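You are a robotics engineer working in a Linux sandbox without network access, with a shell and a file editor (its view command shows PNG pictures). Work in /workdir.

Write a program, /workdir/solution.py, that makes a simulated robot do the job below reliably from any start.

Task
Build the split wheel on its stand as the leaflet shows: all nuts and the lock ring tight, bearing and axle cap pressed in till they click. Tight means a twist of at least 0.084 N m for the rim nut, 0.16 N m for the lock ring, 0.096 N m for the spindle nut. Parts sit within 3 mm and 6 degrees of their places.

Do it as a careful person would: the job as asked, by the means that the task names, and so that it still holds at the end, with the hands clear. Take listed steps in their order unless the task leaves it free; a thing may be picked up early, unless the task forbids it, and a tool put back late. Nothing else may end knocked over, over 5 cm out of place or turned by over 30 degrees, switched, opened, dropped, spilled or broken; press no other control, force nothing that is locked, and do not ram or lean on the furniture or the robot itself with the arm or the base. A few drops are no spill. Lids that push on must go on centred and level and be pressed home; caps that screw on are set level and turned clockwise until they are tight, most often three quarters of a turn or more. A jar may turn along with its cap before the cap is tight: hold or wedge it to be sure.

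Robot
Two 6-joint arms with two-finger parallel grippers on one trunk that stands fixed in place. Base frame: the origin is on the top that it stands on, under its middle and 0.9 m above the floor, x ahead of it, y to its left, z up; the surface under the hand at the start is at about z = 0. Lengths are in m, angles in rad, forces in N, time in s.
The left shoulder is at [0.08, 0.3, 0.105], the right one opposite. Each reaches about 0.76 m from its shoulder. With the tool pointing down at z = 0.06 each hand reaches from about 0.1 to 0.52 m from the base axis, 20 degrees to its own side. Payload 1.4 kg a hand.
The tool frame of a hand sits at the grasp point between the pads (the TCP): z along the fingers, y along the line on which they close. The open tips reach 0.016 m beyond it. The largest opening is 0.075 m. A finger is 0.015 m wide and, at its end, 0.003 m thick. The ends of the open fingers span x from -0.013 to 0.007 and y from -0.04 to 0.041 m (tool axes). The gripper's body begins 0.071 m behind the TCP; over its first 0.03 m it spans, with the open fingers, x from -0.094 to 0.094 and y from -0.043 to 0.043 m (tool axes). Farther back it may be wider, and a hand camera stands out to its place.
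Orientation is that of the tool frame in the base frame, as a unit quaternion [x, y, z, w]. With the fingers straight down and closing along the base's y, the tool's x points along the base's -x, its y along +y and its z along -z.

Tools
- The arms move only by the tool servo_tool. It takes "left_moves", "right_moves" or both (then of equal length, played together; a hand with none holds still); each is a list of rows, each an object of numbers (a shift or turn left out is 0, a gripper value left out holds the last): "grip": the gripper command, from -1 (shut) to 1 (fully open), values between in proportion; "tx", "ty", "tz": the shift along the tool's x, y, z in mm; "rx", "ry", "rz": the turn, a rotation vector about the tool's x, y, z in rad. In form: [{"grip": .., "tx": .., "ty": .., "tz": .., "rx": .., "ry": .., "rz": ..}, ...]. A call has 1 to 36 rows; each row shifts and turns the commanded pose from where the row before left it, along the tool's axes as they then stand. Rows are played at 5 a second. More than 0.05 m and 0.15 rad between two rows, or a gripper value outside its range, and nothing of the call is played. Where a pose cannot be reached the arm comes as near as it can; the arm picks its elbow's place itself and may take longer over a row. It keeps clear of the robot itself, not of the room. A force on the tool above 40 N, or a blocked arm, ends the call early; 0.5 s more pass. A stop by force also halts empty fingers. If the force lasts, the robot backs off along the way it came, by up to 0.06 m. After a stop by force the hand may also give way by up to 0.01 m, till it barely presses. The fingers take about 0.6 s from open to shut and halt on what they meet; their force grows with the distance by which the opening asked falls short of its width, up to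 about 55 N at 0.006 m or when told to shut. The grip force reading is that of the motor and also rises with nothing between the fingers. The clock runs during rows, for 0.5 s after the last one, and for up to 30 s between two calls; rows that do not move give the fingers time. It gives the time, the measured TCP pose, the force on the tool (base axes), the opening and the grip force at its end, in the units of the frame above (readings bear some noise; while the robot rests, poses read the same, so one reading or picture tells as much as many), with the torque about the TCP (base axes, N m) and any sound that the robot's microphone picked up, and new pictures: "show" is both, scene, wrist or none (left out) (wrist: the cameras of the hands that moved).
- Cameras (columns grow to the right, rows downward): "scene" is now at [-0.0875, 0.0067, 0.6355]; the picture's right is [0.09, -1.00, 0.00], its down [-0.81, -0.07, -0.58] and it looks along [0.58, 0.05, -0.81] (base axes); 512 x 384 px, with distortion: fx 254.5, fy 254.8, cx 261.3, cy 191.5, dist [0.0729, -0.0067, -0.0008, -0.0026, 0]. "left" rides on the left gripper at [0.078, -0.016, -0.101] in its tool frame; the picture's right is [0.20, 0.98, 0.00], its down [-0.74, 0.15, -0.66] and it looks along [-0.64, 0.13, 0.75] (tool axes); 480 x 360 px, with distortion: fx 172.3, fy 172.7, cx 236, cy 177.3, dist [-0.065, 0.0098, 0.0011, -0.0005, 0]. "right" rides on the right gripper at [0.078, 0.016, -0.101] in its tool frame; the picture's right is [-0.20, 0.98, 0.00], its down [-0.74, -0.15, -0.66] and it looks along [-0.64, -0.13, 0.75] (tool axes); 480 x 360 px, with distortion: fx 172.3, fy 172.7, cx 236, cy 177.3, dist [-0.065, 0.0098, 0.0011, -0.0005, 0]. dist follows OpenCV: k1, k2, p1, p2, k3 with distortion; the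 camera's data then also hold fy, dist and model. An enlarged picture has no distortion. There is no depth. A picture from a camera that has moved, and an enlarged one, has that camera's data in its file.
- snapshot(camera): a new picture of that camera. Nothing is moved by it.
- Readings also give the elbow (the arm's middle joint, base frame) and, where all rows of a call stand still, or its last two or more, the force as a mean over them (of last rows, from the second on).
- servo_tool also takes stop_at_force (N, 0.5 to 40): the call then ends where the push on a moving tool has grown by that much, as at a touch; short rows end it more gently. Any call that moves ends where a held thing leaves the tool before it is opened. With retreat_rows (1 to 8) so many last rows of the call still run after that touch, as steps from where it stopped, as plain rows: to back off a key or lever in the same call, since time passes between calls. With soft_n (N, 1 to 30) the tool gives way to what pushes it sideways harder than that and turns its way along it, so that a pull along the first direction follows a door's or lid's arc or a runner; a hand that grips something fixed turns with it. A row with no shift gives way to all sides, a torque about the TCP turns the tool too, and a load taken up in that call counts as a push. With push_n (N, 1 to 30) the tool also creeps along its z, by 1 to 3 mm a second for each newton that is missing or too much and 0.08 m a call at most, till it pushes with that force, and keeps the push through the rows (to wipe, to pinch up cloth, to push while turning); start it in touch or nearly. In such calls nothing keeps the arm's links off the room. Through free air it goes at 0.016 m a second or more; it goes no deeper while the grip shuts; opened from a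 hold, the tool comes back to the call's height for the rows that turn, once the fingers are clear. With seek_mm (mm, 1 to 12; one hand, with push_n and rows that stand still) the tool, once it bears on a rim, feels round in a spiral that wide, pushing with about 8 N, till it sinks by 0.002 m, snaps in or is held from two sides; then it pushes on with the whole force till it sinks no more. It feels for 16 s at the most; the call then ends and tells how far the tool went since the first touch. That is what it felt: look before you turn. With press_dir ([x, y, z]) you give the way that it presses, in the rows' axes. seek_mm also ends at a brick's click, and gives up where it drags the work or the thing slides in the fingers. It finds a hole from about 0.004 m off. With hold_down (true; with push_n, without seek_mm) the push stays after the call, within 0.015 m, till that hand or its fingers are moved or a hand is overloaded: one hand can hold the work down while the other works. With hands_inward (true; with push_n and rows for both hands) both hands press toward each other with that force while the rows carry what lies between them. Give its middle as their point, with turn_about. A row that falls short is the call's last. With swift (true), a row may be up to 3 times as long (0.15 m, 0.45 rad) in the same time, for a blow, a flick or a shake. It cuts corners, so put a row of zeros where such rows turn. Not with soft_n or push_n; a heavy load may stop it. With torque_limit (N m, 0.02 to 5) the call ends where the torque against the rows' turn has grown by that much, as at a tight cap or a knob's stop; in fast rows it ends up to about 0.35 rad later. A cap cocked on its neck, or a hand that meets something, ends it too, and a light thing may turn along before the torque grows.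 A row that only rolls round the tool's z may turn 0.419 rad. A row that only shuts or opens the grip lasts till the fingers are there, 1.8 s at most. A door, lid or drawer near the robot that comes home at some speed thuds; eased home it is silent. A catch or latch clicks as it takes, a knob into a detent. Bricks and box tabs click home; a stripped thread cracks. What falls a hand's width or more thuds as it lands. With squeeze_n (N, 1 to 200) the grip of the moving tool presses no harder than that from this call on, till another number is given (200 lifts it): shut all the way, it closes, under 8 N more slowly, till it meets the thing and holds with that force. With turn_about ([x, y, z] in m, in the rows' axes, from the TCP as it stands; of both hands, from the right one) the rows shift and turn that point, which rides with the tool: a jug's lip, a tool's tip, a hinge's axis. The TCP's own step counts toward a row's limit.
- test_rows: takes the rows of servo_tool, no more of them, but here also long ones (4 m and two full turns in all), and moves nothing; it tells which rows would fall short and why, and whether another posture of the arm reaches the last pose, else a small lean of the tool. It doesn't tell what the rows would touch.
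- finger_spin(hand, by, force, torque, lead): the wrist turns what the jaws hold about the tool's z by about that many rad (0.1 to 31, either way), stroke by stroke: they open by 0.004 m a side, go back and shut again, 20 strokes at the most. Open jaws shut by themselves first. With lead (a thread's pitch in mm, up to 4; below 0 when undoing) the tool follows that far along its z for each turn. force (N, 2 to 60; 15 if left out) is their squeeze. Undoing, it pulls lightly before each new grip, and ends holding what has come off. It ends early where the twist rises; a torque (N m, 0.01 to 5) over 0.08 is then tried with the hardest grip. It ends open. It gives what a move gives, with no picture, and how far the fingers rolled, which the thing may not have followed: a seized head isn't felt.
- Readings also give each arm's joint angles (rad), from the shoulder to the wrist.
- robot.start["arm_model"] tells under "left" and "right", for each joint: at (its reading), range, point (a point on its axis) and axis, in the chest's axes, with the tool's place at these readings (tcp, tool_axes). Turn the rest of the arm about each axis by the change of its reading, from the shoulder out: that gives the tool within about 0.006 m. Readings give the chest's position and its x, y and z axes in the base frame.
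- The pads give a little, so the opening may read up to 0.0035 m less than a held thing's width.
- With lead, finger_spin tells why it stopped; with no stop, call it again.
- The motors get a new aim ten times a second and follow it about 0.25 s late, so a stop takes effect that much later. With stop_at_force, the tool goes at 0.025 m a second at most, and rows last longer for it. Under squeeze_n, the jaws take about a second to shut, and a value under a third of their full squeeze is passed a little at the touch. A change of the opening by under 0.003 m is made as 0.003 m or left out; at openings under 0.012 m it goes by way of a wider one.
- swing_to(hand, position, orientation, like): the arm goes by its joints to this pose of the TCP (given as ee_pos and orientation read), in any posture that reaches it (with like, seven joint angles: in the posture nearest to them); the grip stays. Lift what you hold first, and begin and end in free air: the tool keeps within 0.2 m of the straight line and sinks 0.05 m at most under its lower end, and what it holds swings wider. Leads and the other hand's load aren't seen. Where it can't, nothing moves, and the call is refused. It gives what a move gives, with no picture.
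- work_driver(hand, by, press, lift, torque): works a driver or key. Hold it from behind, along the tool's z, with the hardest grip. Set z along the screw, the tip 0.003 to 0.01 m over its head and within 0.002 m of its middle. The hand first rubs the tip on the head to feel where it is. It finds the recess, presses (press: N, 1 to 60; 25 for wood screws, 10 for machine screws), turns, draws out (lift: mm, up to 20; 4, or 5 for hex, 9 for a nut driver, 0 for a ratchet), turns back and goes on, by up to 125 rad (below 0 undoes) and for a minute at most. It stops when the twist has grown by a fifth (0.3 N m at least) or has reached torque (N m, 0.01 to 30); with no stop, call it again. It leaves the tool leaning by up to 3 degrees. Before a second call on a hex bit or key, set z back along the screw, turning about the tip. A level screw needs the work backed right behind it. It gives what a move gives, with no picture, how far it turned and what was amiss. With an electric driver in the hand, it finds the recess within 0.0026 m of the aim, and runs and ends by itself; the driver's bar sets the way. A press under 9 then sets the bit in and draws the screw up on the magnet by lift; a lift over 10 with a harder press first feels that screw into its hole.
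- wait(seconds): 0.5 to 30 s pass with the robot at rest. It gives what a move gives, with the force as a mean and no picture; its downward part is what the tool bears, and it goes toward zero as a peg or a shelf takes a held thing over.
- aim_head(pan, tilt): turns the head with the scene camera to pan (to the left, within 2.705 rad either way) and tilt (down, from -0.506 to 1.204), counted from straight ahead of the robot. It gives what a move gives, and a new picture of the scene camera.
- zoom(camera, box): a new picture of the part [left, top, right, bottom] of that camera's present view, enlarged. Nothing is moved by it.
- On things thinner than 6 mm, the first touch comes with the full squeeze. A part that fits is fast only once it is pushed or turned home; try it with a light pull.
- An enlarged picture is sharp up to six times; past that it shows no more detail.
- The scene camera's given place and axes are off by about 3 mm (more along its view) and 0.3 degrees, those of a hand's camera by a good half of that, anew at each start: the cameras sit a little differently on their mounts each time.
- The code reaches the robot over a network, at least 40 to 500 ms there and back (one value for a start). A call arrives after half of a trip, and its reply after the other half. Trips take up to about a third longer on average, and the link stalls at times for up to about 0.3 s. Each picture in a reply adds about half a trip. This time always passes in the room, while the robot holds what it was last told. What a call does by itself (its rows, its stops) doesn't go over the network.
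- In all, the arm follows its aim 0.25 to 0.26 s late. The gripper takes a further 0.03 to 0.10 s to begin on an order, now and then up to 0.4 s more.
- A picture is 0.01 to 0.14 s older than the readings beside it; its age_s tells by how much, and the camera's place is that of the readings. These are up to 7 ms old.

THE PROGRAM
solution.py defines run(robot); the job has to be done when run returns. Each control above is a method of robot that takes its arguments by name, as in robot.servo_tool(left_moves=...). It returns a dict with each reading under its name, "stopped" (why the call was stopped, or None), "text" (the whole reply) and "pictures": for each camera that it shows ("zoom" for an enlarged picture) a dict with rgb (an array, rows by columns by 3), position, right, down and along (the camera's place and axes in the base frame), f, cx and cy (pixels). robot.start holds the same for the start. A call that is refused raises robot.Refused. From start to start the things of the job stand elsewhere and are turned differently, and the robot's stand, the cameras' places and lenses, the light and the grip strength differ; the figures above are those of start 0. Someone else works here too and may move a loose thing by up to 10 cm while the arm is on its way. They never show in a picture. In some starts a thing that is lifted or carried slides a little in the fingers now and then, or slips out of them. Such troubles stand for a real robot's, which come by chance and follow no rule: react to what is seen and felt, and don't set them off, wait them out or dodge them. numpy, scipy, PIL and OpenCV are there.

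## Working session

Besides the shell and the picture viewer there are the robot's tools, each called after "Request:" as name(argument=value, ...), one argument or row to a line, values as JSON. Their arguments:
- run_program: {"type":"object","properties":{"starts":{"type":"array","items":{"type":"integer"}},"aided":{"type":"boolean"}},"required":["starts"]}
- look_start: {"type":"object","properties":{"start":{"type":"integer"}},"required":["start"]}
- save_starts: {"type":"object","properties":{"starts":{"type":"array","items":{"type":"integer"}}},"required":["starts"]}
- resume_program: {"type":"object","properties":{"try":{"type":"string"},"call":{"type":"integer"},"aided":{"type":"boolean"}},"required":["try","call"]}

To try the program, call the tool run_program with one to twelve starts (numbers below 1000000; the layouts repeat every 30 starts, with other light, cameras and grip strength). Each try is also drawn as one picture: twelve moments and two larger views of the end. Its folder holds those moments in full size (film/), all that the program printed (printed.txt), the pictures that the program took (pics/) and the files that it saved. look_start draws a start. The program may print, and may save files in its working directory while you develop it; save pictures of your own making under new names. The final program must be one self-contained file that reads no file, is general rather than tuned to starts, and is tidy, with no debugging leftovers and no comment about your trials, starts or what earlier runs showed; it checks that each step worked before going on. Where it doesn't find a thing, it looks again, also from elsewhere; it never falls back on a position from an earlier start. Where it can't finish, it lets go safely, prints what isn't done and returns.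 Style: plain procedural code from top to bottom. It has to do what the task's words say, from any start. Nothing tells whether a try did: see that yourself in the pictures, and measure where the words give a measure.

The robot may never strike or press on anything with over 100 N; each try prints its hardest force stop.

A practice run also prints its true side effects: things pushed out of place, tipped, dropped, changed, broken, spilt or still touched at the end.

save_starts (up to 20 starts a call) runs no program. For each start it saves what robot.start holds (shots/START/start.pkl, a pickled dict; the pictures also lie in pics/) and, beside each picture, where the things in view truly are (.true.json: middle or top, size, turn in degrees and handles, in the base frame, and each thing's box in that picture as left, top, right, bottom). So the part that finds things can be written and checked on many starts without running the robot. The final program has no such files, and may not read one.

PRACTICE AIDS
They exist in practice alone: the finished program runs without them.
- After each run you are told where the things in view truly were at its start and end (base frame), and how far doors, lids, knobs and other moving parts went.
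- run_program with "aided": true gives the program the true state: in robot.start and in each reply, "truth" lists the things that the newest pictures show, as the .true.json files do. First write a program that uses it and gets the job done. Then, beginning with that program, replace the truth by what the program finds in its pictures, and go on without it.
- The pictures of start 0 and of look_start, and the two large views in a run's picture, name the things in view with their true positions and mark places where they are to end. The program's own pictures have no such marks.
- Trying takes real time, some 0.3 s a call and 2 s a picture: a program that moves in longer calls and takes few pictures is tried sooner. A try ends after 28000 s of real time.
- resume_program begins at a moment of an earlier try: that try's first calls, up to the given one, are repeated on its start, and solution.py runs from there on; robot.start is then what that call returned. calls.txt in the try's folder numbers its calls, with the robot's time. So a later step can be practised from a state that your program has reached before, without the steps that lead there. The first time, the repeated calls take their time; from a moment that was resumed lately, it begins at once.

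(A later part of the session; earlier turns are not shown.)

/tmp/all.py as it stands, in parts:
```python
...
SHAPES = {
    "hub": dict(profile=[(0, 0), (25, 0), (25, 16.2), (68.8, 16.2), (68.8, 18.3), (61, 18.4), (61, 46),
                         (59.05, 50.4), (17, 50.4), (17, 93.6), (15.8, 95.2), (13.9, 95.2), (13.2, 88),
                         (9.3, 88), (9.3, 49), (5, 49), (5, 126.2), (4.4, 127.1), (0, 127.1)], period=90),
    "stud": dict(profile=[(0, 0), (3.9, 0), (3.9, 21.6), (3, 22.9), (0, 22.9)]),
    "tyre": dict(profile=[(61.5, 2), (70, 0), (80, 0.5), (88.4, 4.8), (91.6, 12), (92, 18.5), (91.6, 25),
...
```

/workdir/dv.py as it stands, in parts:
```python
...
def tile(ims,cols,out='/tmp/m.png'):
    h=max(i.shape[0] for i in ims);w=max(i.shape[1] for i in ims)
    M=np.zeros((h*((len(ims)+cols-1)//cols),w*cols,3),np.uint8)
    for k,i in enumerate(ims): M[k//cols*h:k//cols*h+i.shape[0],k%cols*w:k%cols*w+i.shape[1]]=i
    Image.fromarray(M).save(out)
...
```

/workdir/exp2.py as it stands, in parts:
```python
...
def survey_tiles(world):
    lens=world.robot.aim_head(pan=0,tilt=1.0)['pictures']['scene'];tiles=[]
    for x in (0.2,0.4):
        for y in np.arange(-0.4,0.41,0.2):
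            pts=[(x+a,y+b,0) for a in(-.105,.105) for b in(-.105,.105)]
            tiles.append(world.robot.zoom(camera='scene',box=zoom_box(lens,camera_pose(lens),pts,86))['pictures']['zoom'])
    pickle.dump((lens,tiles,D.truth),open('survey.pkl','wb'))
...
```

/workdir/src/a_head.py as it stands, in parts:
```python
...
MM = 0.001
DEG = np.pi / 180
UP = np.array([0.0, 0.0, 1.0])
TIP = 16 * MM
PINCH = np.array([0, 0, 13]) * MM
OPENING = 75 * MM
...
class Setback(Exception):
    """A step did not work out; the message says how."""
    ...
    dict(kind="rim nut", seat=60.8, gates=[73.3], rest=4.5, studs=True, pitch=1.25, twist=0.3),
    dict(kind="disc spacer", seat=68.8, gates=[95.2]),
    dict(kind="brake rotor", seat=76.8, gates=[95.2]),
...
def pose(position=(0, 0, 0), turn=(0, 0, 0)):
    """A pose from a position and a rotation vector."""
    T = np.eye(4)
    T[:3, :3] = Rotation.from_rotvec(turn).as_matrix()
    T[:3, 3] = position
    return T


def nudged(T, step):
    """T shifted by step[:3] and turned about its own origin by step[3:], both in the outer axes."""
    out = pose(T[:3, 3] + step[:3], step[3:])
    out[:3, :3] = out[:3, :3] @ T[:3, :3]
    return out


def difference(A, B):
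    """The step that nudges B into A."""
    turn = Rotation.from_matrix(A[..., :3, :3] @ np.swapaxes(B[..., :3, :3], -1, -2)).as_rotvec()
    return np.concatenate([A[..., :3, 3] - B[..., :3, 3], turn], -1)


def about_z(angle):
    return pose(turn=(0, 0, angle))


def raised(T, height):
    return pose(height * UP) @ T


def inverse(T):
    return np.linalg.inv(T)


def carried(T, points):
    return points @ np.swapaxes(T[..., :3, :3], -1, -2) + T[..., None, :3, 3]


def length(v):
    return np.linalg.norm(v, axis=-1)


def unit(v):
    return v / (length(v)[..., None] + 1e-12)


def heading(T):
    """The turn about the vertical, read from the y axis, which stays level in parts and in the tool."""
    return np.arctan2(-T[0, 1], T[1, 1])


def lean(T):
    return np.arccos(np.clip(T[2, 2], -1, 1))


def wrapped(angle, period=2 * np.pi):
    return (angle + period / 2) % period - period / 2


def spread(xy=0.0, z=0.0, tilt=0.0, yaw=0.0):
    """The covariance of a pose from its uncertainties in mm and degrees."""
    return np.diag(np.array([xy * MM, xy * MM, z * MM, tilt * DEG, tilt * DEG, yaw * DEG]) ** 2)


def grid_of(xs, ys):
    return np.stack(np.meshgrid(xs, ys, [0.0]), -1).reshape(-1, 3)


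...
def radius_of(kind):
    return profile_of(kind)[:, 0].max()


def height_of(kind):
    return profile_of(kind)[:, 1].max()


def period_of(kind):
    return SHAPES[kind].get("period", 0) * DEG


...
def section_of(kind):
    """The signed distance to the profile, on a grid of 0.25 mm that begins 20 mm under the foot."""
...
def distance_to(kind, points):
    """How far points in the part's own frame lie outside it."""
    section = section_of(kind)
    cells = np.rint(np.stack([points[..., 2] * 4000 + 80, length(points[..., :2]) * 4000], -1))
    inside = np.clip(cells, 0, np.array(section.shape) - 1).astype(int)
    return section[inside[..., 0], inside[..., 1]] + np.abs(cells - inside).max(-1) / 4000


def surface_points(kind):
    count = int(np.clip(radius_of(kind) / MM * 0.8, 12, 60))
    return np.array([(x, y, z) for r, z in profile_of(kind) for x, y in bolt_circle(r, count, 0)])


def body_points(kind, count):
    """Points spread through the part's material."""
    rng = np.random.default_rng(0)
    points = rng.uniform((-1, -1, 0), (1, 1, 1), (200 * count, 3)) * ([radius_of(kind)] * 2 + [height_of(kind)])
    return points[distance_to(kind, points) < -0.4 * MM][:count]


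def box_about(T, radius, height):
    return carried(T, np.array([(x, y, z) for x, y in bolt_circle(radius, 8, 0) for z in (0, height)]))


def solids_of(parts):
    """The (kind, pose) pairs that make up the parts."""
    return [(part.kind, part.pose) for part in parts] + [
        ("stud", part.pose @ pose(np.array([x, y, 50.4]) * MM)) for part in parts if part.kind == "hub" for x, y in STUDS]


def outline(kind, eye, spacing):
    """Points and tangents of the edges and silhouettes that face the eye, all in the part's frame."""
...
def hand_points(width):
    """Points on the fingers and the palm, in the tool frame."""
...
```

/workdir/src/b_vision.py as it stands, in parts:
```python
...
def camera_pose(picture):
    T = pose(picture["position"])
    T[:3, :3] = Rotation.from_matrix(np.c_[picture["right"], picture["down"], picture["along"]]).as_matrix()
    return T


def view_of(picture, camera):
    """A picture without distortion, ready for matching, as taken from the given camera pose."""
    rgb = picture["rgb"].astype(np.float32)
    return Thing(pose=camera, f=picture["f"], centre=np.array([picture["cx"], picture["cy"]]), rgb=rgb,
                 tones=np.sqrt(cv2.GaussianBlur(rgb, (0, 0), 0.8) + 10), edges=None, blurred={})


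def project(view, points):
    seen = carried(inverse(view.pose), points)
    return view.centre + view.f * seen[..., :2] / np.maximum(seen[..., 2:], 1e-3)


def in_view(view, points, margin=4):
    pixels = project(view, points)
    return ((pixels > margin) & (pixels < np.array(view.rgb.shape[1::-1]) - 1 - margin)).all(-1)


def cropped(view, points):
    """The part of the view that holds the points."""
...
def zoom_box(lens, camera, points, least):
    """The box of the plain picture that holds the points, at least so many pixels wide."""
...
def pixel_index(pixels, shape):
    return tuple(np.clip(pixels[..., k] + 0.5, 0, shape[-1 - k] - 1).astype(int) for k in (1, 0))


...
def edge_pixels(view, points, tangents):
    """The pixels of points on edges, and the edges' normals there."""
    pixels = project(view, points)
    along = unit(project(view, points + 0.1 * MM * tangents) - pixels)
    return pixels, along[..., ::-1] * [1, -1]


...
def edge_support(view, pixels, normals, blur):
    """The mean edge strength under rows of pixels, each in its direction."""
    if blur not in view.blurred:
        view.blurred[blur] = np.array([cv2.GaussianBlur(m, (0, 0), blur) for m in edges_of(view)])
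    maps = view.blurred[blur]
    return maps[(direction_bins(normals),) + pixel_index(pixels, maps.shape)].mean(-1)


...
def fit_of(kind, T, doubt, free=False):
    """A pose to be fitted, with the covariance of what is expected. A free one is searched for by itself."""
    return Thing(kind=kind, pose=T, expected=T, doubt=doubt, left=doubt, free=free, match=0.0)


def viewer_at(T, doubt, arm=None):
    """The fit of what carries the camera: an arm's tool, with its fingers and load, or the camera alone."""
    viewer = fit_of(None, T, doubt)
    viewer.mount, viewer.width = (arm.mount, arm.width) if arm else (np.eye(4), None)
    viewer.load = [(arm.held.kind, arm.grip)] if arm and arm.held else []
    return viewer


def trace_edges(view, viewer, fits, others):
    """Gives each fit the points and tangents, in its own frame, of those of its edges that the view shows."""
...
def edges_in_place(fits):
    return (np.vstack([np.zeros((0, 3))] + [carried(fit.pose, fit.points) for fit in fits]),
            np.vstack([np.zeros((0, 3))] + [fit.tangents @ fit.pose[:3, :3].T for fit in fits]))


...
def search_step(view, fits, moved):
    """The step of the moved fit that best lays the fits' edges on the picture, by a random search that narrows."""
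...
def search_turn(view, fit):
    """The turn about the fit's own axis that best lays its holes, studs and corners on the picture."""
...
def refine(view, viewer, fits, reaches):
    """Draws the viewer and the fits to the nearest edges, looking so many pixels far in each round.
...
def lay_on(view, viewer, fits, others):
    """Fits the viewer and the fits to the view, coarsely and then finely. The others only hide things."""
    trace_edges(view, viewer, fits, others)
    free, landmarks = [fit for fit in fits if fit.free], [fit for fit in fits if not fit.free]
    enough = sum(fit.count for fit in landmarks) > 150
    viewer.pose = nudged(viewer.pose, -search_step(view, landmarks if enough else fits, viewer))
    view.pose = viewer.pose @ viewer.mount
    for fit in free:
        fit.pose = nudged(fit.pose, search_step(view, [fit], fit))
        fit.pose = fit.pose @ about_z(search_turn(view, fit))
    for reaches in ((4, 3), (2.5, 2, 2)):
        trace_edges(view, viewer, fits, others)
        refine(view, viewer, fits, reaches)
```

```bash
cd /workdir; python3 - <<'E'
import re
p='src/a_head.py';s=open(p).read()
for a,b in (('49.8','50'),('58.8','59'),('60.8','61'),('68.8, gates','69, gates'),('76.8','77'),('85.8','86')):
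    s=s.replace('seat='+a,'seat='+b)
open(p,'w').write(s)
p='src/b_vision.py';s=open(p).read()
s=s.replace('''        fit.pose = nudged(fit.pose, search_step(view, [fit], fit))
        fit.pose = fit.pose @ about_z(search_turn(view, fit))
    for reaches in ((4, 3), (2.5, 2, 2)):
        trace_edges(view, viewer, fits, others)
        refine(view, viewer, fits, reaches)
''','''        fit.pose = nudged(fit.pose, search_step(view, [fit], fit))
    trace_edges(view, viewer, fits, others)
    refine(view, viewer, fits, (4, 3))
    for fit in free:
        fit.pose = fit.pose @ about_z(search_turn(view, fit))
    trace_edges(view, viewer, fits, others)
    refine(view, viewer, fits, (2.5, 2, 2))
''')
open(p,'w').write(s)
E
cat > src/c_arm.py <<'E'


# ---------------------------------------------------------------- the arm and its calibration

JOINTS = [0, 1, 3, 4, 5, 6]


def ask(world, control, **arguments):
    """Calls a control of the robot, and counts the clicks that it hears."""
    try:
        reply = getattr(world.robot, control)(**arguments)
    except world.robot.Refused as refusal:
        raise Setback(f"the robot refused: {refusal}") from refusal
    heard = reply["text"].partition("heard")[2]
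    world.clicks += "snap" in heard or "click" in heard
    return reply


def turned_about(point, turns, shifts=0.0):
    """The motions of turning about a point by rows of rotation vectors, and then shifting."""
    T = np.tile(np.eye(4), (len(turns), 1, 1))
    T[:, :3, :3] = Rotation.from_rotvec(np.array(turns)).as_matrix()
    T[:, :3, 3] = point - T[:, :3, :3] @ point + shifts
    return T


def links(arm, q, errors=None):
    """For rows of joint angles: the motion of each link from the model's posture, and the tool's pose.

    The errors hold a small step for each joint and the tool, and how far three joints sag under their lever.
    """
    q = np.atleast_2d(q)
    T, chain = np.eye(4), []
    if errors is not None:
        errors = np.broadcast_to(errors, (len(q), 45))
        ideal, q = links(arm, q)[0], q.copy()
        wrist = carried(ideal[4], arm.points[5:])[:, 0]
        for k in (1, 2, 3):
            lever = wrist - carried(ideal[k], arm.points[k:k + 1])[:, 0]
            q[:, k] += errors[:, 41 + k] * (length(lever[:, :2]) - 0.25 * (k < 3)) / 0.25
    for k, point in enumerate([*arm.points, arm.home[:3, 3]]):
        if errors is not None:
            T = T @ turned_about(point, errors[:, 6 * k + 3:6 * k + 6], errors[:, 6 * k:6 * k + 3])
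        if k < 6:
            T = T @ turned_about(point, (q[:, k, None] - arm.rest[k]) * arm.axes[k])
            chain.append(T)
    return chain, T @ arm.home


def joint_steps(arm, chain, tool, steps):
    """The turns of the joints that nudge the tool by the steps, for rows of postures."""
    axes = np.stack([T[:, :3, :3] @ axis for T, axis in zip(chain, arm.axes)], 1)
    points = np.stack([carried(T, point[None])[:, 0] for T, point in zip(chain, arm.points)], 1)
    J = np.concatenate([np.cross(axes, tool[:, None, :3, 3] - points), axes], 2)
    return np.linalg.solve(J @ np.swapaxes(J, 1, 2) + 1e-5 * np.eye(6), J @ steps[..., None])[..., 0]


def joints_for(arm, targets):
    """Joint readings that truly bring the tool to each target, and how far they stay from their limits."""
    targets = np.reshape(targets, (-1, 4, 4))
    wrist = carried(targets, carried(inverse(arm.home), arm.points[5:]))[:, 0] - arm.points[0]
    bearing = np.arctan2(wrist[:, 1], wrist[:, 0])
    q = np.tile([0, 0.6, 1.2, 1.2, np.pi / 2, 0], (len(targets), 1))
    q[:, 0] = bearing * np.sign(arm.axes[0, 2])
    q[:, 5] = wrapped(np.arctan2(-targets[:, 0, 1], targets[:, 1, 1]) - bearing) * np.sign(arm.axes[5, 2])
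    for _ in range(9):
        chain, tool = links(arm, q, arm.errors)
        miss = difference(targets, tool)
        if np.abs(miss).max() < 2e-5:
            break
        step = joint_steps(arm, chain, tool, miss)
        q += step / np.maximum(1, np.abs(step).max(1, keepdims=True) / 0.4)
    room = np.minimum(q - arm.limits[:, 0], arm.limits[:, 1] - q).min(1)
    return q, np.where(np.abs(miss).max(1) < 0.5 * MM, room, -1.0)


def note_readings(arm, reply):
    arm.reading = pose(reply[arm.name + "_ee_pos"], Rotation.from_quat(reply[arm.name + "_orientation"]).as_rotvec())
    arm.q = np.array(reply[arm.name + "_joint angles"])[JOINTS]
    arm.width = reply[arm.name + "_grip_width"]
    arm.force, arm.twist = np.array(reply[arm.name + "_wrist_force"]), reply[arm.name + "_torque"][2]


def make_arm(start, name):
    """An arm's model and state.

    aim: the commanded pose; lead: by how much the joints' commands must lead them; errors and doubt: the
    calibration and its covariance; play: what the last look showed beyond it; grip: the held part's pose
    in the tool frame; anchor: the same when the part last moved in the fingers.
    """
    model, chest = start["arm_model"][name], pose(start["chest position"])
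    chest[:3, :3] = np.array(start["chest axes"]).T
    home = pose(model["tcp"], Rotation.from_matrix(np.array(model["tool_axes"]).T).as_rotvec())
    arm = Thing(name=name, home=chest @ home, rest=np.array(model["at"])[JOINTS],
                limits=np.array(model["range"])[JOINTS], lens=start["pictures"][name],
                axes=unit(np.array(model["axis"])[JOINTS] @ chest[:3, :3].T),
                points=carried(chest, np.array(model["point"])[JOINTS]), calibrated=False, parked=False,
                errors=np.zeros(45), play=np.zeros(6), lead=np.zeros(6), held=None, grip=None, anchor=None)
    note_readings(arm, start)
    arm.aim, arm.mount = arm.reading, inverse(arm.reading) @ camera_pose(arm.lens)
    arm.doubt = np.zeros((45, 45))
    for k in range(7):
        block = spread(7, 5, 0.7, 0.7) if k == 0 else spread(1, 1, 0.25, 0.25)
        if k < 6:
            block[3:, 3:] += np.outer(arm.axes[k], arm.axes[k]) * (1.8 * DEG) ** 2
        arm.doubt[6 * k:6 * k + 6, 6 * k:6 * k + 6] = block
    arm.doubt[42:, 42:] = np.eye(3) * (0.6 * DEG) ** 2
    arm.first_doubt = arm.doubt
    return arm


def modelled_tool(arm):
    return links(arm, arm.q, arm.errors)[1][0] @ inverse(links(arm, arm.q)[1][0]) @ arm.reading


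def tool_pose(arm):
    """Where the tool truly is."""
    return nudged(modelled_tool(arm), arm.play)


def held_pose(arm):
    return tool_pose(arm) @ arm.grip


def error_effects(arm, q):
    tools = links(arm, np.tile(q, (46, 1)), arm.errors + 1e-5 * np.eye(46, 45))[1]
    return difference(tools[:45], tools[45]).T / 1e-5


def tool_doubt(arm, q, slack=0.0):
    """The covariance of the modelled tool pose in a posture, with a share of the first doubt added."""
    effects = error_effects(arm, q)
    return effects @ (arm.doubt + slack * arm.first_doubt) @ effects.T + spread(0.6, 0.5, 0.15, 0.15)


def learn_tool(arm, seen, slack):
    """Takes in a fit of the tool that began from modelled_tool and tool_doubt with that slack."""
    arm.doubt = arm.doubt + slack * arm.first_doubt
    gain = arm.doubt @ error_effects(arm, arm.q).T @ np.linalg.inv(seen.doubt)
    arm.errors = arm.errors + gain @ difference(seen.pose, seen.expected)
    arm.doubt = arm.doubt - gain @ (seen.doubt - seen.left) @ gain.T
    arm.play = difference(seen.pose, modelled_tool(arm))
E
cat > src/d_look.py <<'E'


# ---------------------------------------------------------------- looking with a hand's camera

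def standing(world):
    """The parts whose places are known and that no hand holds."""
    return [part for part in world.parts if part.state not in ("lost", "held")]


def take_picture(world, arm, points, least):
    camera = modelled_tool(arm) @ arm.mount
    reply = ask(world, "zoom", camera=arm.name, box=zoom_box(arm.lens, camera, points, least))
    return view_of(reply["pictures"]["zoom"], camera)


def match_view(world, arm, view, part, doubt, slack):
    """Fits the tool, the parts around and, within its doubt, one wanted part to a view. Changes nothing."""
    tool = viewer_at(modelled_tool(arm), tool_doubt(arm, arm.q, slack), arm)
    view.pose = tool.pose @ tool.mount
    fits = [fit_of(p.kind, p.pose, p.doubt) for p in standing(world)
            if p is not part and length(project(view, p.pose[None, :3, 3])[0] - view.centre) < 2.5 * view.f]
    fits += [fit_of(part.kind, part.pose, doubt, free=True)] if part else []
    lay_on(view, tool, fits, [])
    count = sum(fit.count for fit in fits)
    return Thing(tool=tool, fits=fits, slack=slack, count=count,
                 match=sum(fit.match * fit.count for fit in fits) / max(count, 1))


def grip_doubt(arm, slide, aside, tilt):
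    """The covariance of the held part's pose: it slides down and swivels about the pinch more than aside."""
    tool, kind = tool_pose(arm), arm.held.kind
    closing, lever = tool[:3, 1], held_pose(arm)[:3, 3] - carried(tool, PINCH[None])[0]
    level = unit(np.cross(closing, UP))
    shifts = [UP * slide * MM, closing * 0.3 * MM, level * (aside * MM + 0.02 * max(radius_of(kind) - 14 * MM, 0))]
    turns = [closing * tilt * DEG, level * tilt * DEG / 3, UP * tilt * DEG * (period_of(kind) > 0)]
    ways = np.array([np.r_[shift, 0, 0, 0] for shift in shifts] + [np.r_[np.cross(turn, lever), turn] for turn in turns])
    return ways.T @ ways


def follow_grip(world, arm, view):
    """Finds how the held part now lies in the fingers, and returns that fit.

    One camera hardly tells its distance, so a larger move is believed only where it matches clearly better.
    """
    tool, best = viewer_at(tool_pose(arm), spread(), arm), None
    tool.load = []
    for freedom in ((0.7, 0, 1.2), (3, 0, 5), (3, 3, 10)):
        fit = fit_of(arm.held.kind, held_pose(arm), grip_doubt(arm, *freedom), free=True)
        fit.expected, fit.moved = (fit.pose, True) if best else (tool.pose @ arm.anchor, False)
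        lay_on(view, tool, [fit], standing(world))
        if best is None or fit.match > best.match + 0.12:
            best = fit
        if best.match > 0.75:
            break
    if best.count > 15 and best.match > 0.4:
        arm.grip = inverse(tool.pose) @ best.pose
        arm.anchor = arm.grip if best.moved else arm.anchor
    return best


def look(world, arm, part=None, doubt=None, about=None, least=100):
    """Looks at a part, at the held part and about further points, and takes in what matched.

    Returns the view, which tells whether the hand found its bearings in it and whether the part was seen.
    """
    margin = 12 * MM + 2 * np.sqrt(np.trace(tool_doubt(arm, arm.q)[:2, :2]))
    points = [] if about is None else [about]
    if part:
        points.append(box_about(part.pose, radius_of(part.kind) + margin, height_of(part.kind)))
    if arm.held:
        points.append(box_about(held_pose(arm), radius_of(arm.held.kind) + 4 * MM, height_of(arm.held.kind)))
    view = take_picture(world, arm, np.vstack(points), least)
    found = match_view(world, arm, view, part, doubt, 0.0002)
    if found.count > 150 and found.match < 0.5:
        wider = match_view(world, arm, view, part, doubt, 0.15)
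        found = wider if wider.match > max(found.match + 0.15, 0.55) else found
    view.placed = found.count > 30 and found.match > 0.45
    if view.placed:
        learn_tool(arm, found.tool, found.slack)
    view.seen = bool(part) and found.fits[-1].count > 15 and found.fits[-1].match > 0.45
    if view.seen:
        part.pose = pose(tool_pose(arm)[:3, 3] - found.tool.pose[:3, 3]) @ found.fits[-1].pose
    if arm.held:
        follow_grip(world, arm, view)
    view.pose = tool_pose(arm) @ arm.mount
    return view


def fingertip_pixel(view, tip, root):
    """The end of the dark finger that points from root to about tip, in pixels."""
    light = view.rgb.max(2)
    pixels = np.stack(np.indices(light.shape)[::-1], -1)
    near = length(pixels - tip) < 1.5 * length(tip - root)
    dark = near & (light <= np.percentile(light[near], [3, 60]).mean())
    labels = cv2.connectedComponents(dark.astype(np.uint8))[1]
    finger = pixels[labels == np.argmax(np.bincount(labels[dark]))]
    ahead = finger @ unit(tip - root)
    return finger[ahead > ahead.max() - 3].mean(0)


def calibrate_mount(world, arm):
    """Finds where the hand's camera truly sits, from its view of the two fingertips. Returns whether it could."""
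    tips, roots = (np.array([(7 * MM, side * (arm.width / 2 + out), z) for side in (1, -1)])
                   for out, z in ((1.3 * MM, TIP), (2.5 * MM, 2 * MM)))
    view = take_picture(world, arm, carried(modelled_tool(arm), np.vstack([tips * 1.3, roots * [1, 1.3, -5]])), 100)
    view.pose = arm.mount
    pixels = np.array([fingertip_pixel(view, *pair) for pair in zip(project(view, tips), project(view, roots))])
    rays = np.c_[(pixels - view.centre) / view.f, [1, 1]] @ arm.mount[:3, :3].T
    depths = np.linalg.lstsq(rays.T * [1, -1], tips[0] - tips[1], rcond=None)[0]
    eyes = tips - depths[:, None] * rays
    if length(eyes[0] - eyes[1]) > 1.2 * MM or length(eyes.mean(0) - arm.mount[:3, 3]) > 8 * MM:
        return False
    arm.mount = pose(eyes.mean(0) - arm.mount[:3, 3]) @ arm.mount
    return True
E
cat > src/e_move.py <<'E'


# ---------------------------------------------------------------- keeping clear of things

def arm_balls(arm, chain, tool):
    """Centres and radii of balls that hold the camera, the wrist and the forearm."""
    stalk = np.linspace(arm.mount[:3, 3], np.array([-20, 0, -115]) * MM, 7)
    wrist = np.array([(-44, 0, z) for z in (-100, -130, -160, -185)]) * MM
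    centres = [carried(tool, np.vstack([stalk, wrist])), carried(chain[3], arm.points[4:5]),
               carried(chain[2], np.linspace(arm.points[2], arm.points[3], 5))]
    return np.concatenate(centres, 1), np.array([17] + [9] * 6 + [33] * 4 + [46] * 6) * MM


def box_distance(box, points):
    beyond = np.abs(carried(inverse(box.pose), points)) - box.size / 2
    return length(np.maximum(beyond, 0)) + np.minimum(beyond.max(-1), 0)


def part_distance(parts, points, radii=0.0):
    """For each row of points, the distance of the nearest to any of the parts, up to 30 mm."""
    radii = np.broadcast_to(radii, points.shape[:2])
    gaps = np.full(points.shape[:2], 30 * MM)
    for kind, T in solids_of(parts):
        reach = radius_of(kind) + height_of(kind) * np.sin(lean(T)) + 30 * MM + radii
        near = (np.abs(points[..., 0] - T[0, 3]) < reach) & (np.abs(points[..., 1] - T[1, 3]) < reach)
        gaps[near] = np.minimum(gaps[near], distance_to(kind, carried(inverse(T), points[near])) - radii[near])
    return gaps.min(1)


def floor_under(world, points):
    """The height at each point's x and y of the table, the board or what is fixed or fitted on it."""
    board = world.board
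    over_board = (np.abs(carried(inverse(board.pose), points)[..., :2]) < board.size[:2] / 2).all(-1)
    floor = over_board * board.size[2]
    for kind, T in solids_of([part for part in world.parts if part.state in ("fixed", "placed")]):
        solid = section_of(kind) <= 0
        tops = np.where(solid.any(0), (len(solid) - 81 - np.argmax(solid[::-1], 0)) / 4000 + T[2, 3], 0)
        floor = np.maximum(floor, tops[np.minimum(length(points[..., :2] - T[:2, 3]) * 4000, len(tops) - 1).astype(int)])
    return floor


def load_of(arm):
    return carried(arm.grip, surface_points(arm.held.kind)) if arm.held else np.zeros((0, 3))


def clearance(world, arm, q, width, ignore=(), loaded=False):
    """How far the arm, if loaded with what it holds, stays from everything, for rows of joint angles."""
    chain, tool = links(arm, q, arm.errors)
    hand = np.vstack([hand_points(width)] + [load_of(arm)] * loaded)
    balls, radii = arm_balls(arm, chain, tool)
    points, radii = np.concatenate([carried(tool, hand), balls], 1), np.r_[np.zeros(len(hand)), radii]
    table, trunk = points[..., 2], length(points[..., :2]) - 80 * MM
    fixed = np.minimum.reduce([table, trunk] + [box_distance(box, points) for box in world.boxes]) - radii
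    parts = [part for part in standing(world) if all(part is not other for other in ignore)]
    return np.minimum(fixed.min(1), part_distance(parts, points, radii))


# ---------------------------------------------------------------- moving

def rows_through(start, aims, swift):
    """The poses that lead through the aims in steps that one row may make."""
    poses = [start]
    for aim in aims:
        before, step = poses[-1], difference(aim, poses[-1])
        count = int(max(length(step[:3]) / 0.048, length(step[3:]) / 0.145) / (3 if swift else 1)) + 1
        poses += [nudged(before, step * k / count) for k in range(1, count + 1)]
    return poses[1:]


def play(world, arm, aims, opening=None, **options):
    """Commands the poses, a row each. Returns why that ended early, or None."""
    aims, arm.parked = rows_through(arm.aim, aims, options.get("swift")), False
    for first in range(0, len(aims), 36):
        batch, rows = aims[first:first + 36], []
        for before, after in zip([arm.aim] + batch, batch):
            step = difference(inverse(before) @ after, np.eye(4)) / [MM, MM, MM, 1, 1, 1]
            rows.append(dict(zip(("tx", "ty", "tz", "rx", "ry", "rz"), step.tolist())))
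        if opening is not None:
            rows[0]["grip"] = float(np.clip(2 * opening / OPENING - 1, -1, 1))
        reply = ask(world, "servo_tool", **{arm.name + "_moves": rows}, **options)
        note_readings(arm, reply)
        stop = reply["stopped"] or ("the pose was out of reach" if "out of reach" in reply["text"] else None)
        arm.aim, arm.lead = (arm.reading, np.zeros(6)) if stop else (batch[-1], arm.lead)
        if arm.held and ("left the tool" in str(stop) or arm.width < 5 * MM):
            arm.held.pose, arm.held.state = held_pose(arm), "lost"
            arm.held = None
            raise Setback("it slipped out of the fingers")
        if stop:
            return stop
    return None


def follow(world, arm, aims, opening=None):
    """As play, for a way on which nothing should stop the arm."""
    stop = play(world, arm, aims, opening)
    if stop:
        raise Setback(stop)


def within_reach(arm, T, margin=0.05):
    """Joint angles for the pose, leaned outward about the fingertips as far as the wrist needs; or None."""
    across, tips = unit(np.cross(T[:3, 3] - arm.points[0], UP)), carried(T, TIP * UP[None])[0]
    leans = np.r_[0:4:0.4, 4:50:4] * DEG
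    q, room = joints_for(arm, turned_about(tips, leans[:, None] * across) @ T)
    return q[np.argmax(room > margin)] if (room > margin).any() else None


def joints_to(arm, target):
    """The joint angles that bring the tool to a true pose near the present one."""
    q = within_reach(arm, nudged(target, -arm.play), 0.015)
    if q is None:
        raise Setback("the pose is out of reach")
    return q


def aims_for(arm, q):
    return list(links(arm, np.clip(q + arm.lead, arm.limits[:, 0] + 0.005, arm.limits[:, 1] - 0.005))[1])


def eased(start, end, pace):
    """Poses along a straight line, at most pace apart and ever closer toward the end."""
    step = difference(end, start)
    whole = max(length(step[:3]), length(step[3:]) * pace / 0.1, 0.1 * MM)
    left = np.r_[0, np.cumsum(np.minimum(0.7 * MM * 2.0 ** np.arange(200), pace))]
    return [nudged(start, step * (1 - rest / whole)) for rest in left[left < whole][::-1]]


def move(world, arm, target, pace=8 * MM, opening=None, run_up=False):
    """Takes the tool along a straight line to a true pose, at so much a row.

    A run-up first backs every joint off the same way, so that friction and play end the same each time.
    """
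    q, aims = joints_to(arm, target), [arm.aim]
    if run_up:
        back = joint_steps(arm, *links(arm, q), np.r_[9 * MM * UP, 0, 0, 0][None])[0]
        back[[0, 4, 5]] = 0.9 * DEG
        aims += eased(arm.aim, aims_for(arm, q + back)[0], pace)
    follow(world, arm, aims[1:] + eased(aims[-1], aims_for(arm, q)[0], pace), opening)


def trim(arm):
    """Notes how far the command must lead the joints; for use in free air.

    An empty hand keeps close to its command, so there a large gap means that a stop has changed the command.
    """
    gap = difference(arm.aim, arm.reading)
    if not arm.held and (length(gap[:3]) > 9 * MM or length(gap[3:]) > 2.5 * DEG):
        arm.aim, gap = arm.reading, np.zeros(6)
    arm.lead = joint_steps(arm, *links(arm, arm.q), gap[None])[0]


def withdraw(world, arm):
    """Lifts the hand straight up till it and its load are clear of everything."""
    targets = [raised(tool_pose(arm), height) for height in np.arange(16, 130, 8) * MM]
    reached = [(T, q) for T in targets if (q := within_reach(arm, T, 0.03)) is not None]
    if reached:
        gaps = clearance(world, arm, np.array([q for _, q in reached]), arm.width, loaded=True)
        move(world, arm, reached[np.argmax(np.minimum(gaps, 12 * MM))][0])


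def lengths_along(arm, q):
    """The distance covered up to each row of joint angles, with 0.1 rad of turning counted as 25 mm."""
    tools = links(arm, q)[1]
    steps = difference(tools[1:], tools[:-1])
    return np.r_[0, np.cumsum(np.maximum(length(steps[:, :3]), 0.25 * length(steps[:, 3:])))]


def resampled(q, lengths, at):
    return np.stack([np.interp(at, lengths, column) for column in q.T], 1)


def way_up(arm, T, height):
    """Joint angles half way up from a pose to a height, and at that height ever nearer to the shoulder."""
    rise, inward = max(height - T[2, 3], 0) * UP, unit((arm.points[0] - T[:3, 3]) * [1, 1, 0])
    return [within_reach(arm, pose(share * rise + pull * inward) @ T)
            for share, pull in ((0.5, 0), (1, 0), (1, 0.05), (1, 0.1))]


def find_route(world, arm, target, width):
    """The shortest of some arches to the target that keeps well clear, else the clearest; or None.

    A route is given as rows of joint angles and the distance up to each. Longer ones pass over
    any loose part, wherever it may have been put meanwhile.
    """
    here, end = tool_pose(arm), within_reach(arm, target, 0.03)
    if end is None:
        return None
    routes = []
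    for height in np.arange(0.085 if length((target - here)[:2, 3]) > 0.03 else 0.035, 0.28, 0.025):
        up, down = way_up(arm, here, height), way_up(arm, target, height)
        for k in range(1, 4):
            stops = [arm.q, up[0], up[k], down[k], down[0], end]
            if all(q is not None for q in stops):
                q = np.vstack([np.linspace(a, b, 12) for a, b in zip(stops, stops[1:])])
                routes.append((q, lengths_along(arm, q)))
    first, last = clearance(world, arm, np.array([arm.q, end]), width, loaded=True)
    best, least = None, -np.inf
    for q, lengths in sorted(routes, key=lambda route: route[1][-1]):
        at = np.linspace(0, lengths[-1], int(lengths[-1] / (12 * MM)) + 2)
        needed = np.minimum.reduce([first + 0.25 * at - 2 * MM, last + 0.25 * at[::-1] - 2 * MM,
                                    np.full(len(at), (16 if arm.calibrated else 28) * MM)])
        gaps = clearance(world, arm, resampled(q, lengths, at), width, loaded=True)
        spare = (gaps - needed).min()
        if spare > 0:
            return q, lengths
        if spare > least + MM and gaps.min() > min(first, last, 6 * MM) - 2 * MM:
            best, least = (q, lengths), spare
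    return best


def travel(world, arm, target, opening=None):
    """Takes the tool through free air to a true pose."""
    route = find_route(world, arm, target, max(arm.width, opening or 0))
    if route is None:
        raise Setback("there is no free way for the arm")
    q, lengths = route
    count = int(np.pi / 2 * lengths[-1] / ((24 if arm.held else 32) * MM)) + 2
    at = lengths[-1] * (1 - np.cos(np.linspace(0, np.pi, count + 1)[1:])) / 2
    arm.play, arm.lead = np.zeros(6), arm.lead * bool(arm.held)
    follow(world, arm, aims_for(arm, resampled(q, lengths, at)), opening)


def pointing_down(position, yaw, pitch):
    """A tool pose. With a pitch the fingers point away from the camera's side."""
    return pose(position, yaw * UP) @ pose(turn=(0, np.pi - pitch, 0))


def park(world, arm):
    """Takes the hand out to its own side, away from the kit and out of the scene camera's view of it."""
    if not arm.parked:
        side = np.sign(arm.points[0, 1])
        travel(world, arm, pointing_down((0.17, 0.47 * side, 0.17), side, 0.15), OPENING)
        arm.parked = True
E
```

```text
(no output)
```

```bash
cd /workdir; cat > src/f_survey.py <<'E'


# ---------------------------------------------------------------- finding things

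def overview(tiles, eye):
    """The tiles joined into one view, as if the scene camera looked straight down, at about 0.6 mm a pixel."""
    camera = pose(eye, (np.pi, 0, 0)) @ about_z(np.pi / 2)
    f, size = eye[2] / (0.6 * MM), (1900, 900)
    centre = np.array([0.57 - eye[1], 0.62 - eye[0]]) / (0.6 * MM)
    total, weight = np.zeros(size[::-1] + (3,), np.float32), np.full(size[::-1] + (1,), 1e-9, np.float32)
    for tile in tiles:
        feather = np.float32(np.outer(*(np.hanning(n) for n in tile["rgb"].shape[:2]))) ** 2
        warp = (np.array([[f, 0, centre[0]], [0, f, centre[1]], [0, 0, 1]])
                @ (inverse(camera) @ camera_pose(tile))[:3, :3]
                @ inverse(np.array([[tile["f"], 0, tile["cx"]], [0, tile["f"], tile["cy"]], [0, 0, 1]])))
        share = cv2.warpPerspective(feather, warp, size)[..., None]
        total += share * cv2.warpPerspective(tile["rgb"], warp, size, None, cv2.INTER_CUBIC, cv2.BORDER_REPLICATE)
        weight += share
    return view_of(dict(rgb=np.maximum(total / weight, 0), f=f, cx=centre[0], cy=centre[1]), camera)


def scene_view(world, pan):
    """Parks both hands and surveys all that they can reach."""
    for arm in world.arms:
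        park(world, arm)
    lens = ask(world, "aim_head", pan=pan, tilt=1.0)["pictures"]["scene"]
    square = grid_of([-0.105, 0.105], [-0.105, 0.105])
    boxes = [zoom_box(lens, camera_pose(lens), middle + square, 86)
             for middle in grid_of([0.2, 0.4], np.linspace(-0.4, 0.4, 5))]
    view = overview([ask(world, "zoom", camera="scene", box=box)["pictures"]["zoom"] for box in boxes], lens["position"])
    view.pose = world.scene_error @ view.pose
    return view


def line_points(a, b):
    return np.linspace(a, b, 42)[1:-1], np.tile(unit(b - a), (40, 1))


def find_board(world, view):
    """Finds the kit's board by its four sides, and corrects the view so that the board lies level on the table."""
    corners = np.array([(1, 1, 1), (-1, 1, 1), (-1, -1, 1), (1, -1, 1)]) * BOARD_SIZE / 2
    board = fit_of("board", None, spread(3, 4, 0, 1) + np.diag([0, 0, 0, 0.5 * DEG, 0, 0]) ** 2)
    board.points, board.tangents = map(np.vstack, zip(*map(line_points, corners, np.roll(corners, 1, 0))))
    middles, best = grid_of(np.arange(0.18, 0.45, 0.003), np.arange(-0.18, 0.18, 0.003)), -1.0
    top = BOARD_SIZE[2] * UP
    shifts = project(view, middles + top) - project(view, top[None])
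    for yaw in np.arange(-20, 20.1, 0.8) * DEG:
        board.pose = pose(top / 2, yaw * UP)
        pixels, normals = edge_pixels(view, *edges_in_place([board]))
        support = edge_support(view, (pixels + shifts[:, None]).reshape(-1, 4, 40, 2), normals.reshape(4, 40, 2), 3)
        scores = np.sqrt(support).sum(1)
        if scores.max() > best:
            best, board.expected = scores.max(), pose(middles[np.argmax(scores)]) @ board.pose
    board.pose = board.expected
    refine(view, viewer_at(view.pose, spread()), [board], (8, 6, 4, 3, 2, 2))
    if board.match < 0.4:
        raise Setback("the kit's board is not in sight")
    world.board = Thing(pose=pose(np.r_[board.pose[:2, 3], top[2] / 2], heading(board.pose) * UP), size=BOARD_SIZE)
    correction = world.board.pose @ inverse(board.pose)
    view.pose, world.scene_error = correction @ view.pose, correction @ world.scene_error


def find_leaflet(world, view):
    """Boxes that the arms keep out of: the leaflet, which leans back behind the board, and the room beyond it."""
    foot = world.board.pose @ pose((BOARD_SIZE[0] / 2 + 5 * MM, 0, -BOARD_SIZE[2] / 2), (0, LEAFLET_LEAN, 0))
    sides = [line_points(np.array([0, y, 0.01]), np.array([0, y, 0.09])) for y in (-LEAFLET_SIZE[1] / 2, LEAFLET_SIZE[1] / 2)]
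    points, tangents = map(np.array, zip(*sides))
    places = grid_of([0.0], np.arange(-0.3, 0.3, 0.002))
    edges = edge_pixels(view, carried(foot, points + places[:, None, None]), tangents @ foot[:3, :3].T)
    scores = edge_support(view, *edges, 3).min(1)
    middle, width = (places[np.argmax(scores)], LEAFLET_SIZE[1] + 0.02) if scores.max() > 0.15 else (0.0, 1.0)
    return [Thing(pose=foot @ pose(middle + LEAFLET_SIZE[2] / 2 * UP), size=np.array([0.01, width, LEAFLET_SIZE[2]])),
            Thing(pose=foot @ pose((0.1, 0, 0.15)), size=np.array([0.1, 1.0, 0.4]))]


def likeness(world, view, kind):
    """For each pixel, from 0 to 1, how like the part's colour it is, going by the board's colour in that light."""
    on_board = carried(world.board.pose, (grid_of(*[np.linspace(-0.46, 0.46, n) for n in (15, 50)]) + UP / 2) * BOARD_SIZE)
    on_board = on_board[in_view(view, on_board)]
    samples = view.rgb[pixel_index(project(view, on_board), view.rgb.shape[:2])]
    samples = samples[samples[:, 2] > samples[:, 0] * 1.1]
    gain = BOARD_COLOUR / (np.median(samples, 0) + 1) if len(samples) > 10 else 1.0
    rgb, own = (view.tones ** 2 - 10) * np.float32(gain) + 6, np.array(SHAPES[kind]["colour"]) + 6.0
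    hue, own_hue, light = rgb / rgb.sum(2, keepdims=True), own / own.sum(), rgb.sum(2) / own.sum()
    return np.exp(-(length(hue - own_hue) / (0.04 + 0.45 * length(own_hue - 1 / 3))) ** 2) * (light < 2.2)


def likely_spots(world, view, kind, colour):
    """Where the part's middle may be, going by its colour and the circles of its upper side; the likeliest first."""
    radius, height = radius_of(kind), height_of(kind)
    step = np.clip(radius / 3, 2 * MM, 6 * MM)
    feet = grid_of(np.arange(0.1, 0.52, step), np.arange(-0.52, 0.52, step))
    feet[:, 2] = floor_under(world, feet) * (radius < 0.03) + BOARD_SIZE[2] * (radius >= 0.03)
    feet = feet[in_view(view, feet + height / 2 * UP)]
    scores = colour[pixel_index(project(view, feet[:, None] + body_points(kind, 16)), colour.shape)].mean(1)
    feet, scores = feet[scores > 0.1], scores[scores > 0.1]
    if not len(feet):
        return []
    points, tangents = outline(kind, 10 * UP, radius / 3)
    blur = round(max(np.median(step * view.f / length(feet - view.pose[:3, 3])) / 2, 1.2), 1)
    scores = np.sqrt(scores) * edge_support(view, *edge_pixels(view, feet[:, None] + points, tangents), blur)
    spots = []
    while len(spots) < 25 and scores.max() > 0:
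        spots.append(feet[np.argmax(scores)] + height / 2 * UP)
        scores[length(feet - feet[np.argmax(scores)]) < radius] = 0
    return [spot for spot in spots if part_distance(standing(world), spot + body_points(kind, 16)[None] - height / 2 * UP)
            > -2 * MM or radius > 0.03]


def resting(world, view, kind, spot, turn, rise=0.0):
    """The pose in which the part, so turned and so far over the floor, has its middle in line with the spot."""
    eye, T = view.pose[:3, 3], pose(spot) @ turn @ pose(-height_of(kind) / 2 * UP)
    floor = np.median(floor_under(world, carried(T, body_points(kind, 16)))) if radius_of(kind) < 0.03 else BOARD_SIZE[2]
    lift = floor + rise - carried(T, surface_points(kind))[:, 2].min()
    return pose((eye - spot) * lift / (eye[2] - spot[2])) @ T


def try_pose(world, view, viewer, colour, kind, T, doubt, on_peg=False):
    """Fits the part to the view from a guess. The fit has a score of up to 1, and the peg if it rests on a new one."""
    fit, others = fit_of(kind, T, doubt, free=True), standing(world)
    near = cropped(view, box_about(T, 1.3 * radius_of(kind) + 8 * MM, height_of(kind) + 3 * MM))
    fit.kind = kind + " on its peg" if on_peg else kind
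    lay_on(near, viewer, [fit], others)
    body = carried(fit.pose, body_points(kind, 60))
    shown = in_view(view, body)
    if fit.count < 20 or fit.shown < 0.3 or not shown.any() or part_distance(others, body[None]) < -1.2 * MM:
        fit.score = 0.0
    else:
        fit.score = fit.match * min(0.3 + 1.6 * colour[pixel_index(project(view, body[shown]), colour.shape)].mean(), 1)
    return fit
E
```

```text
(no output)
```

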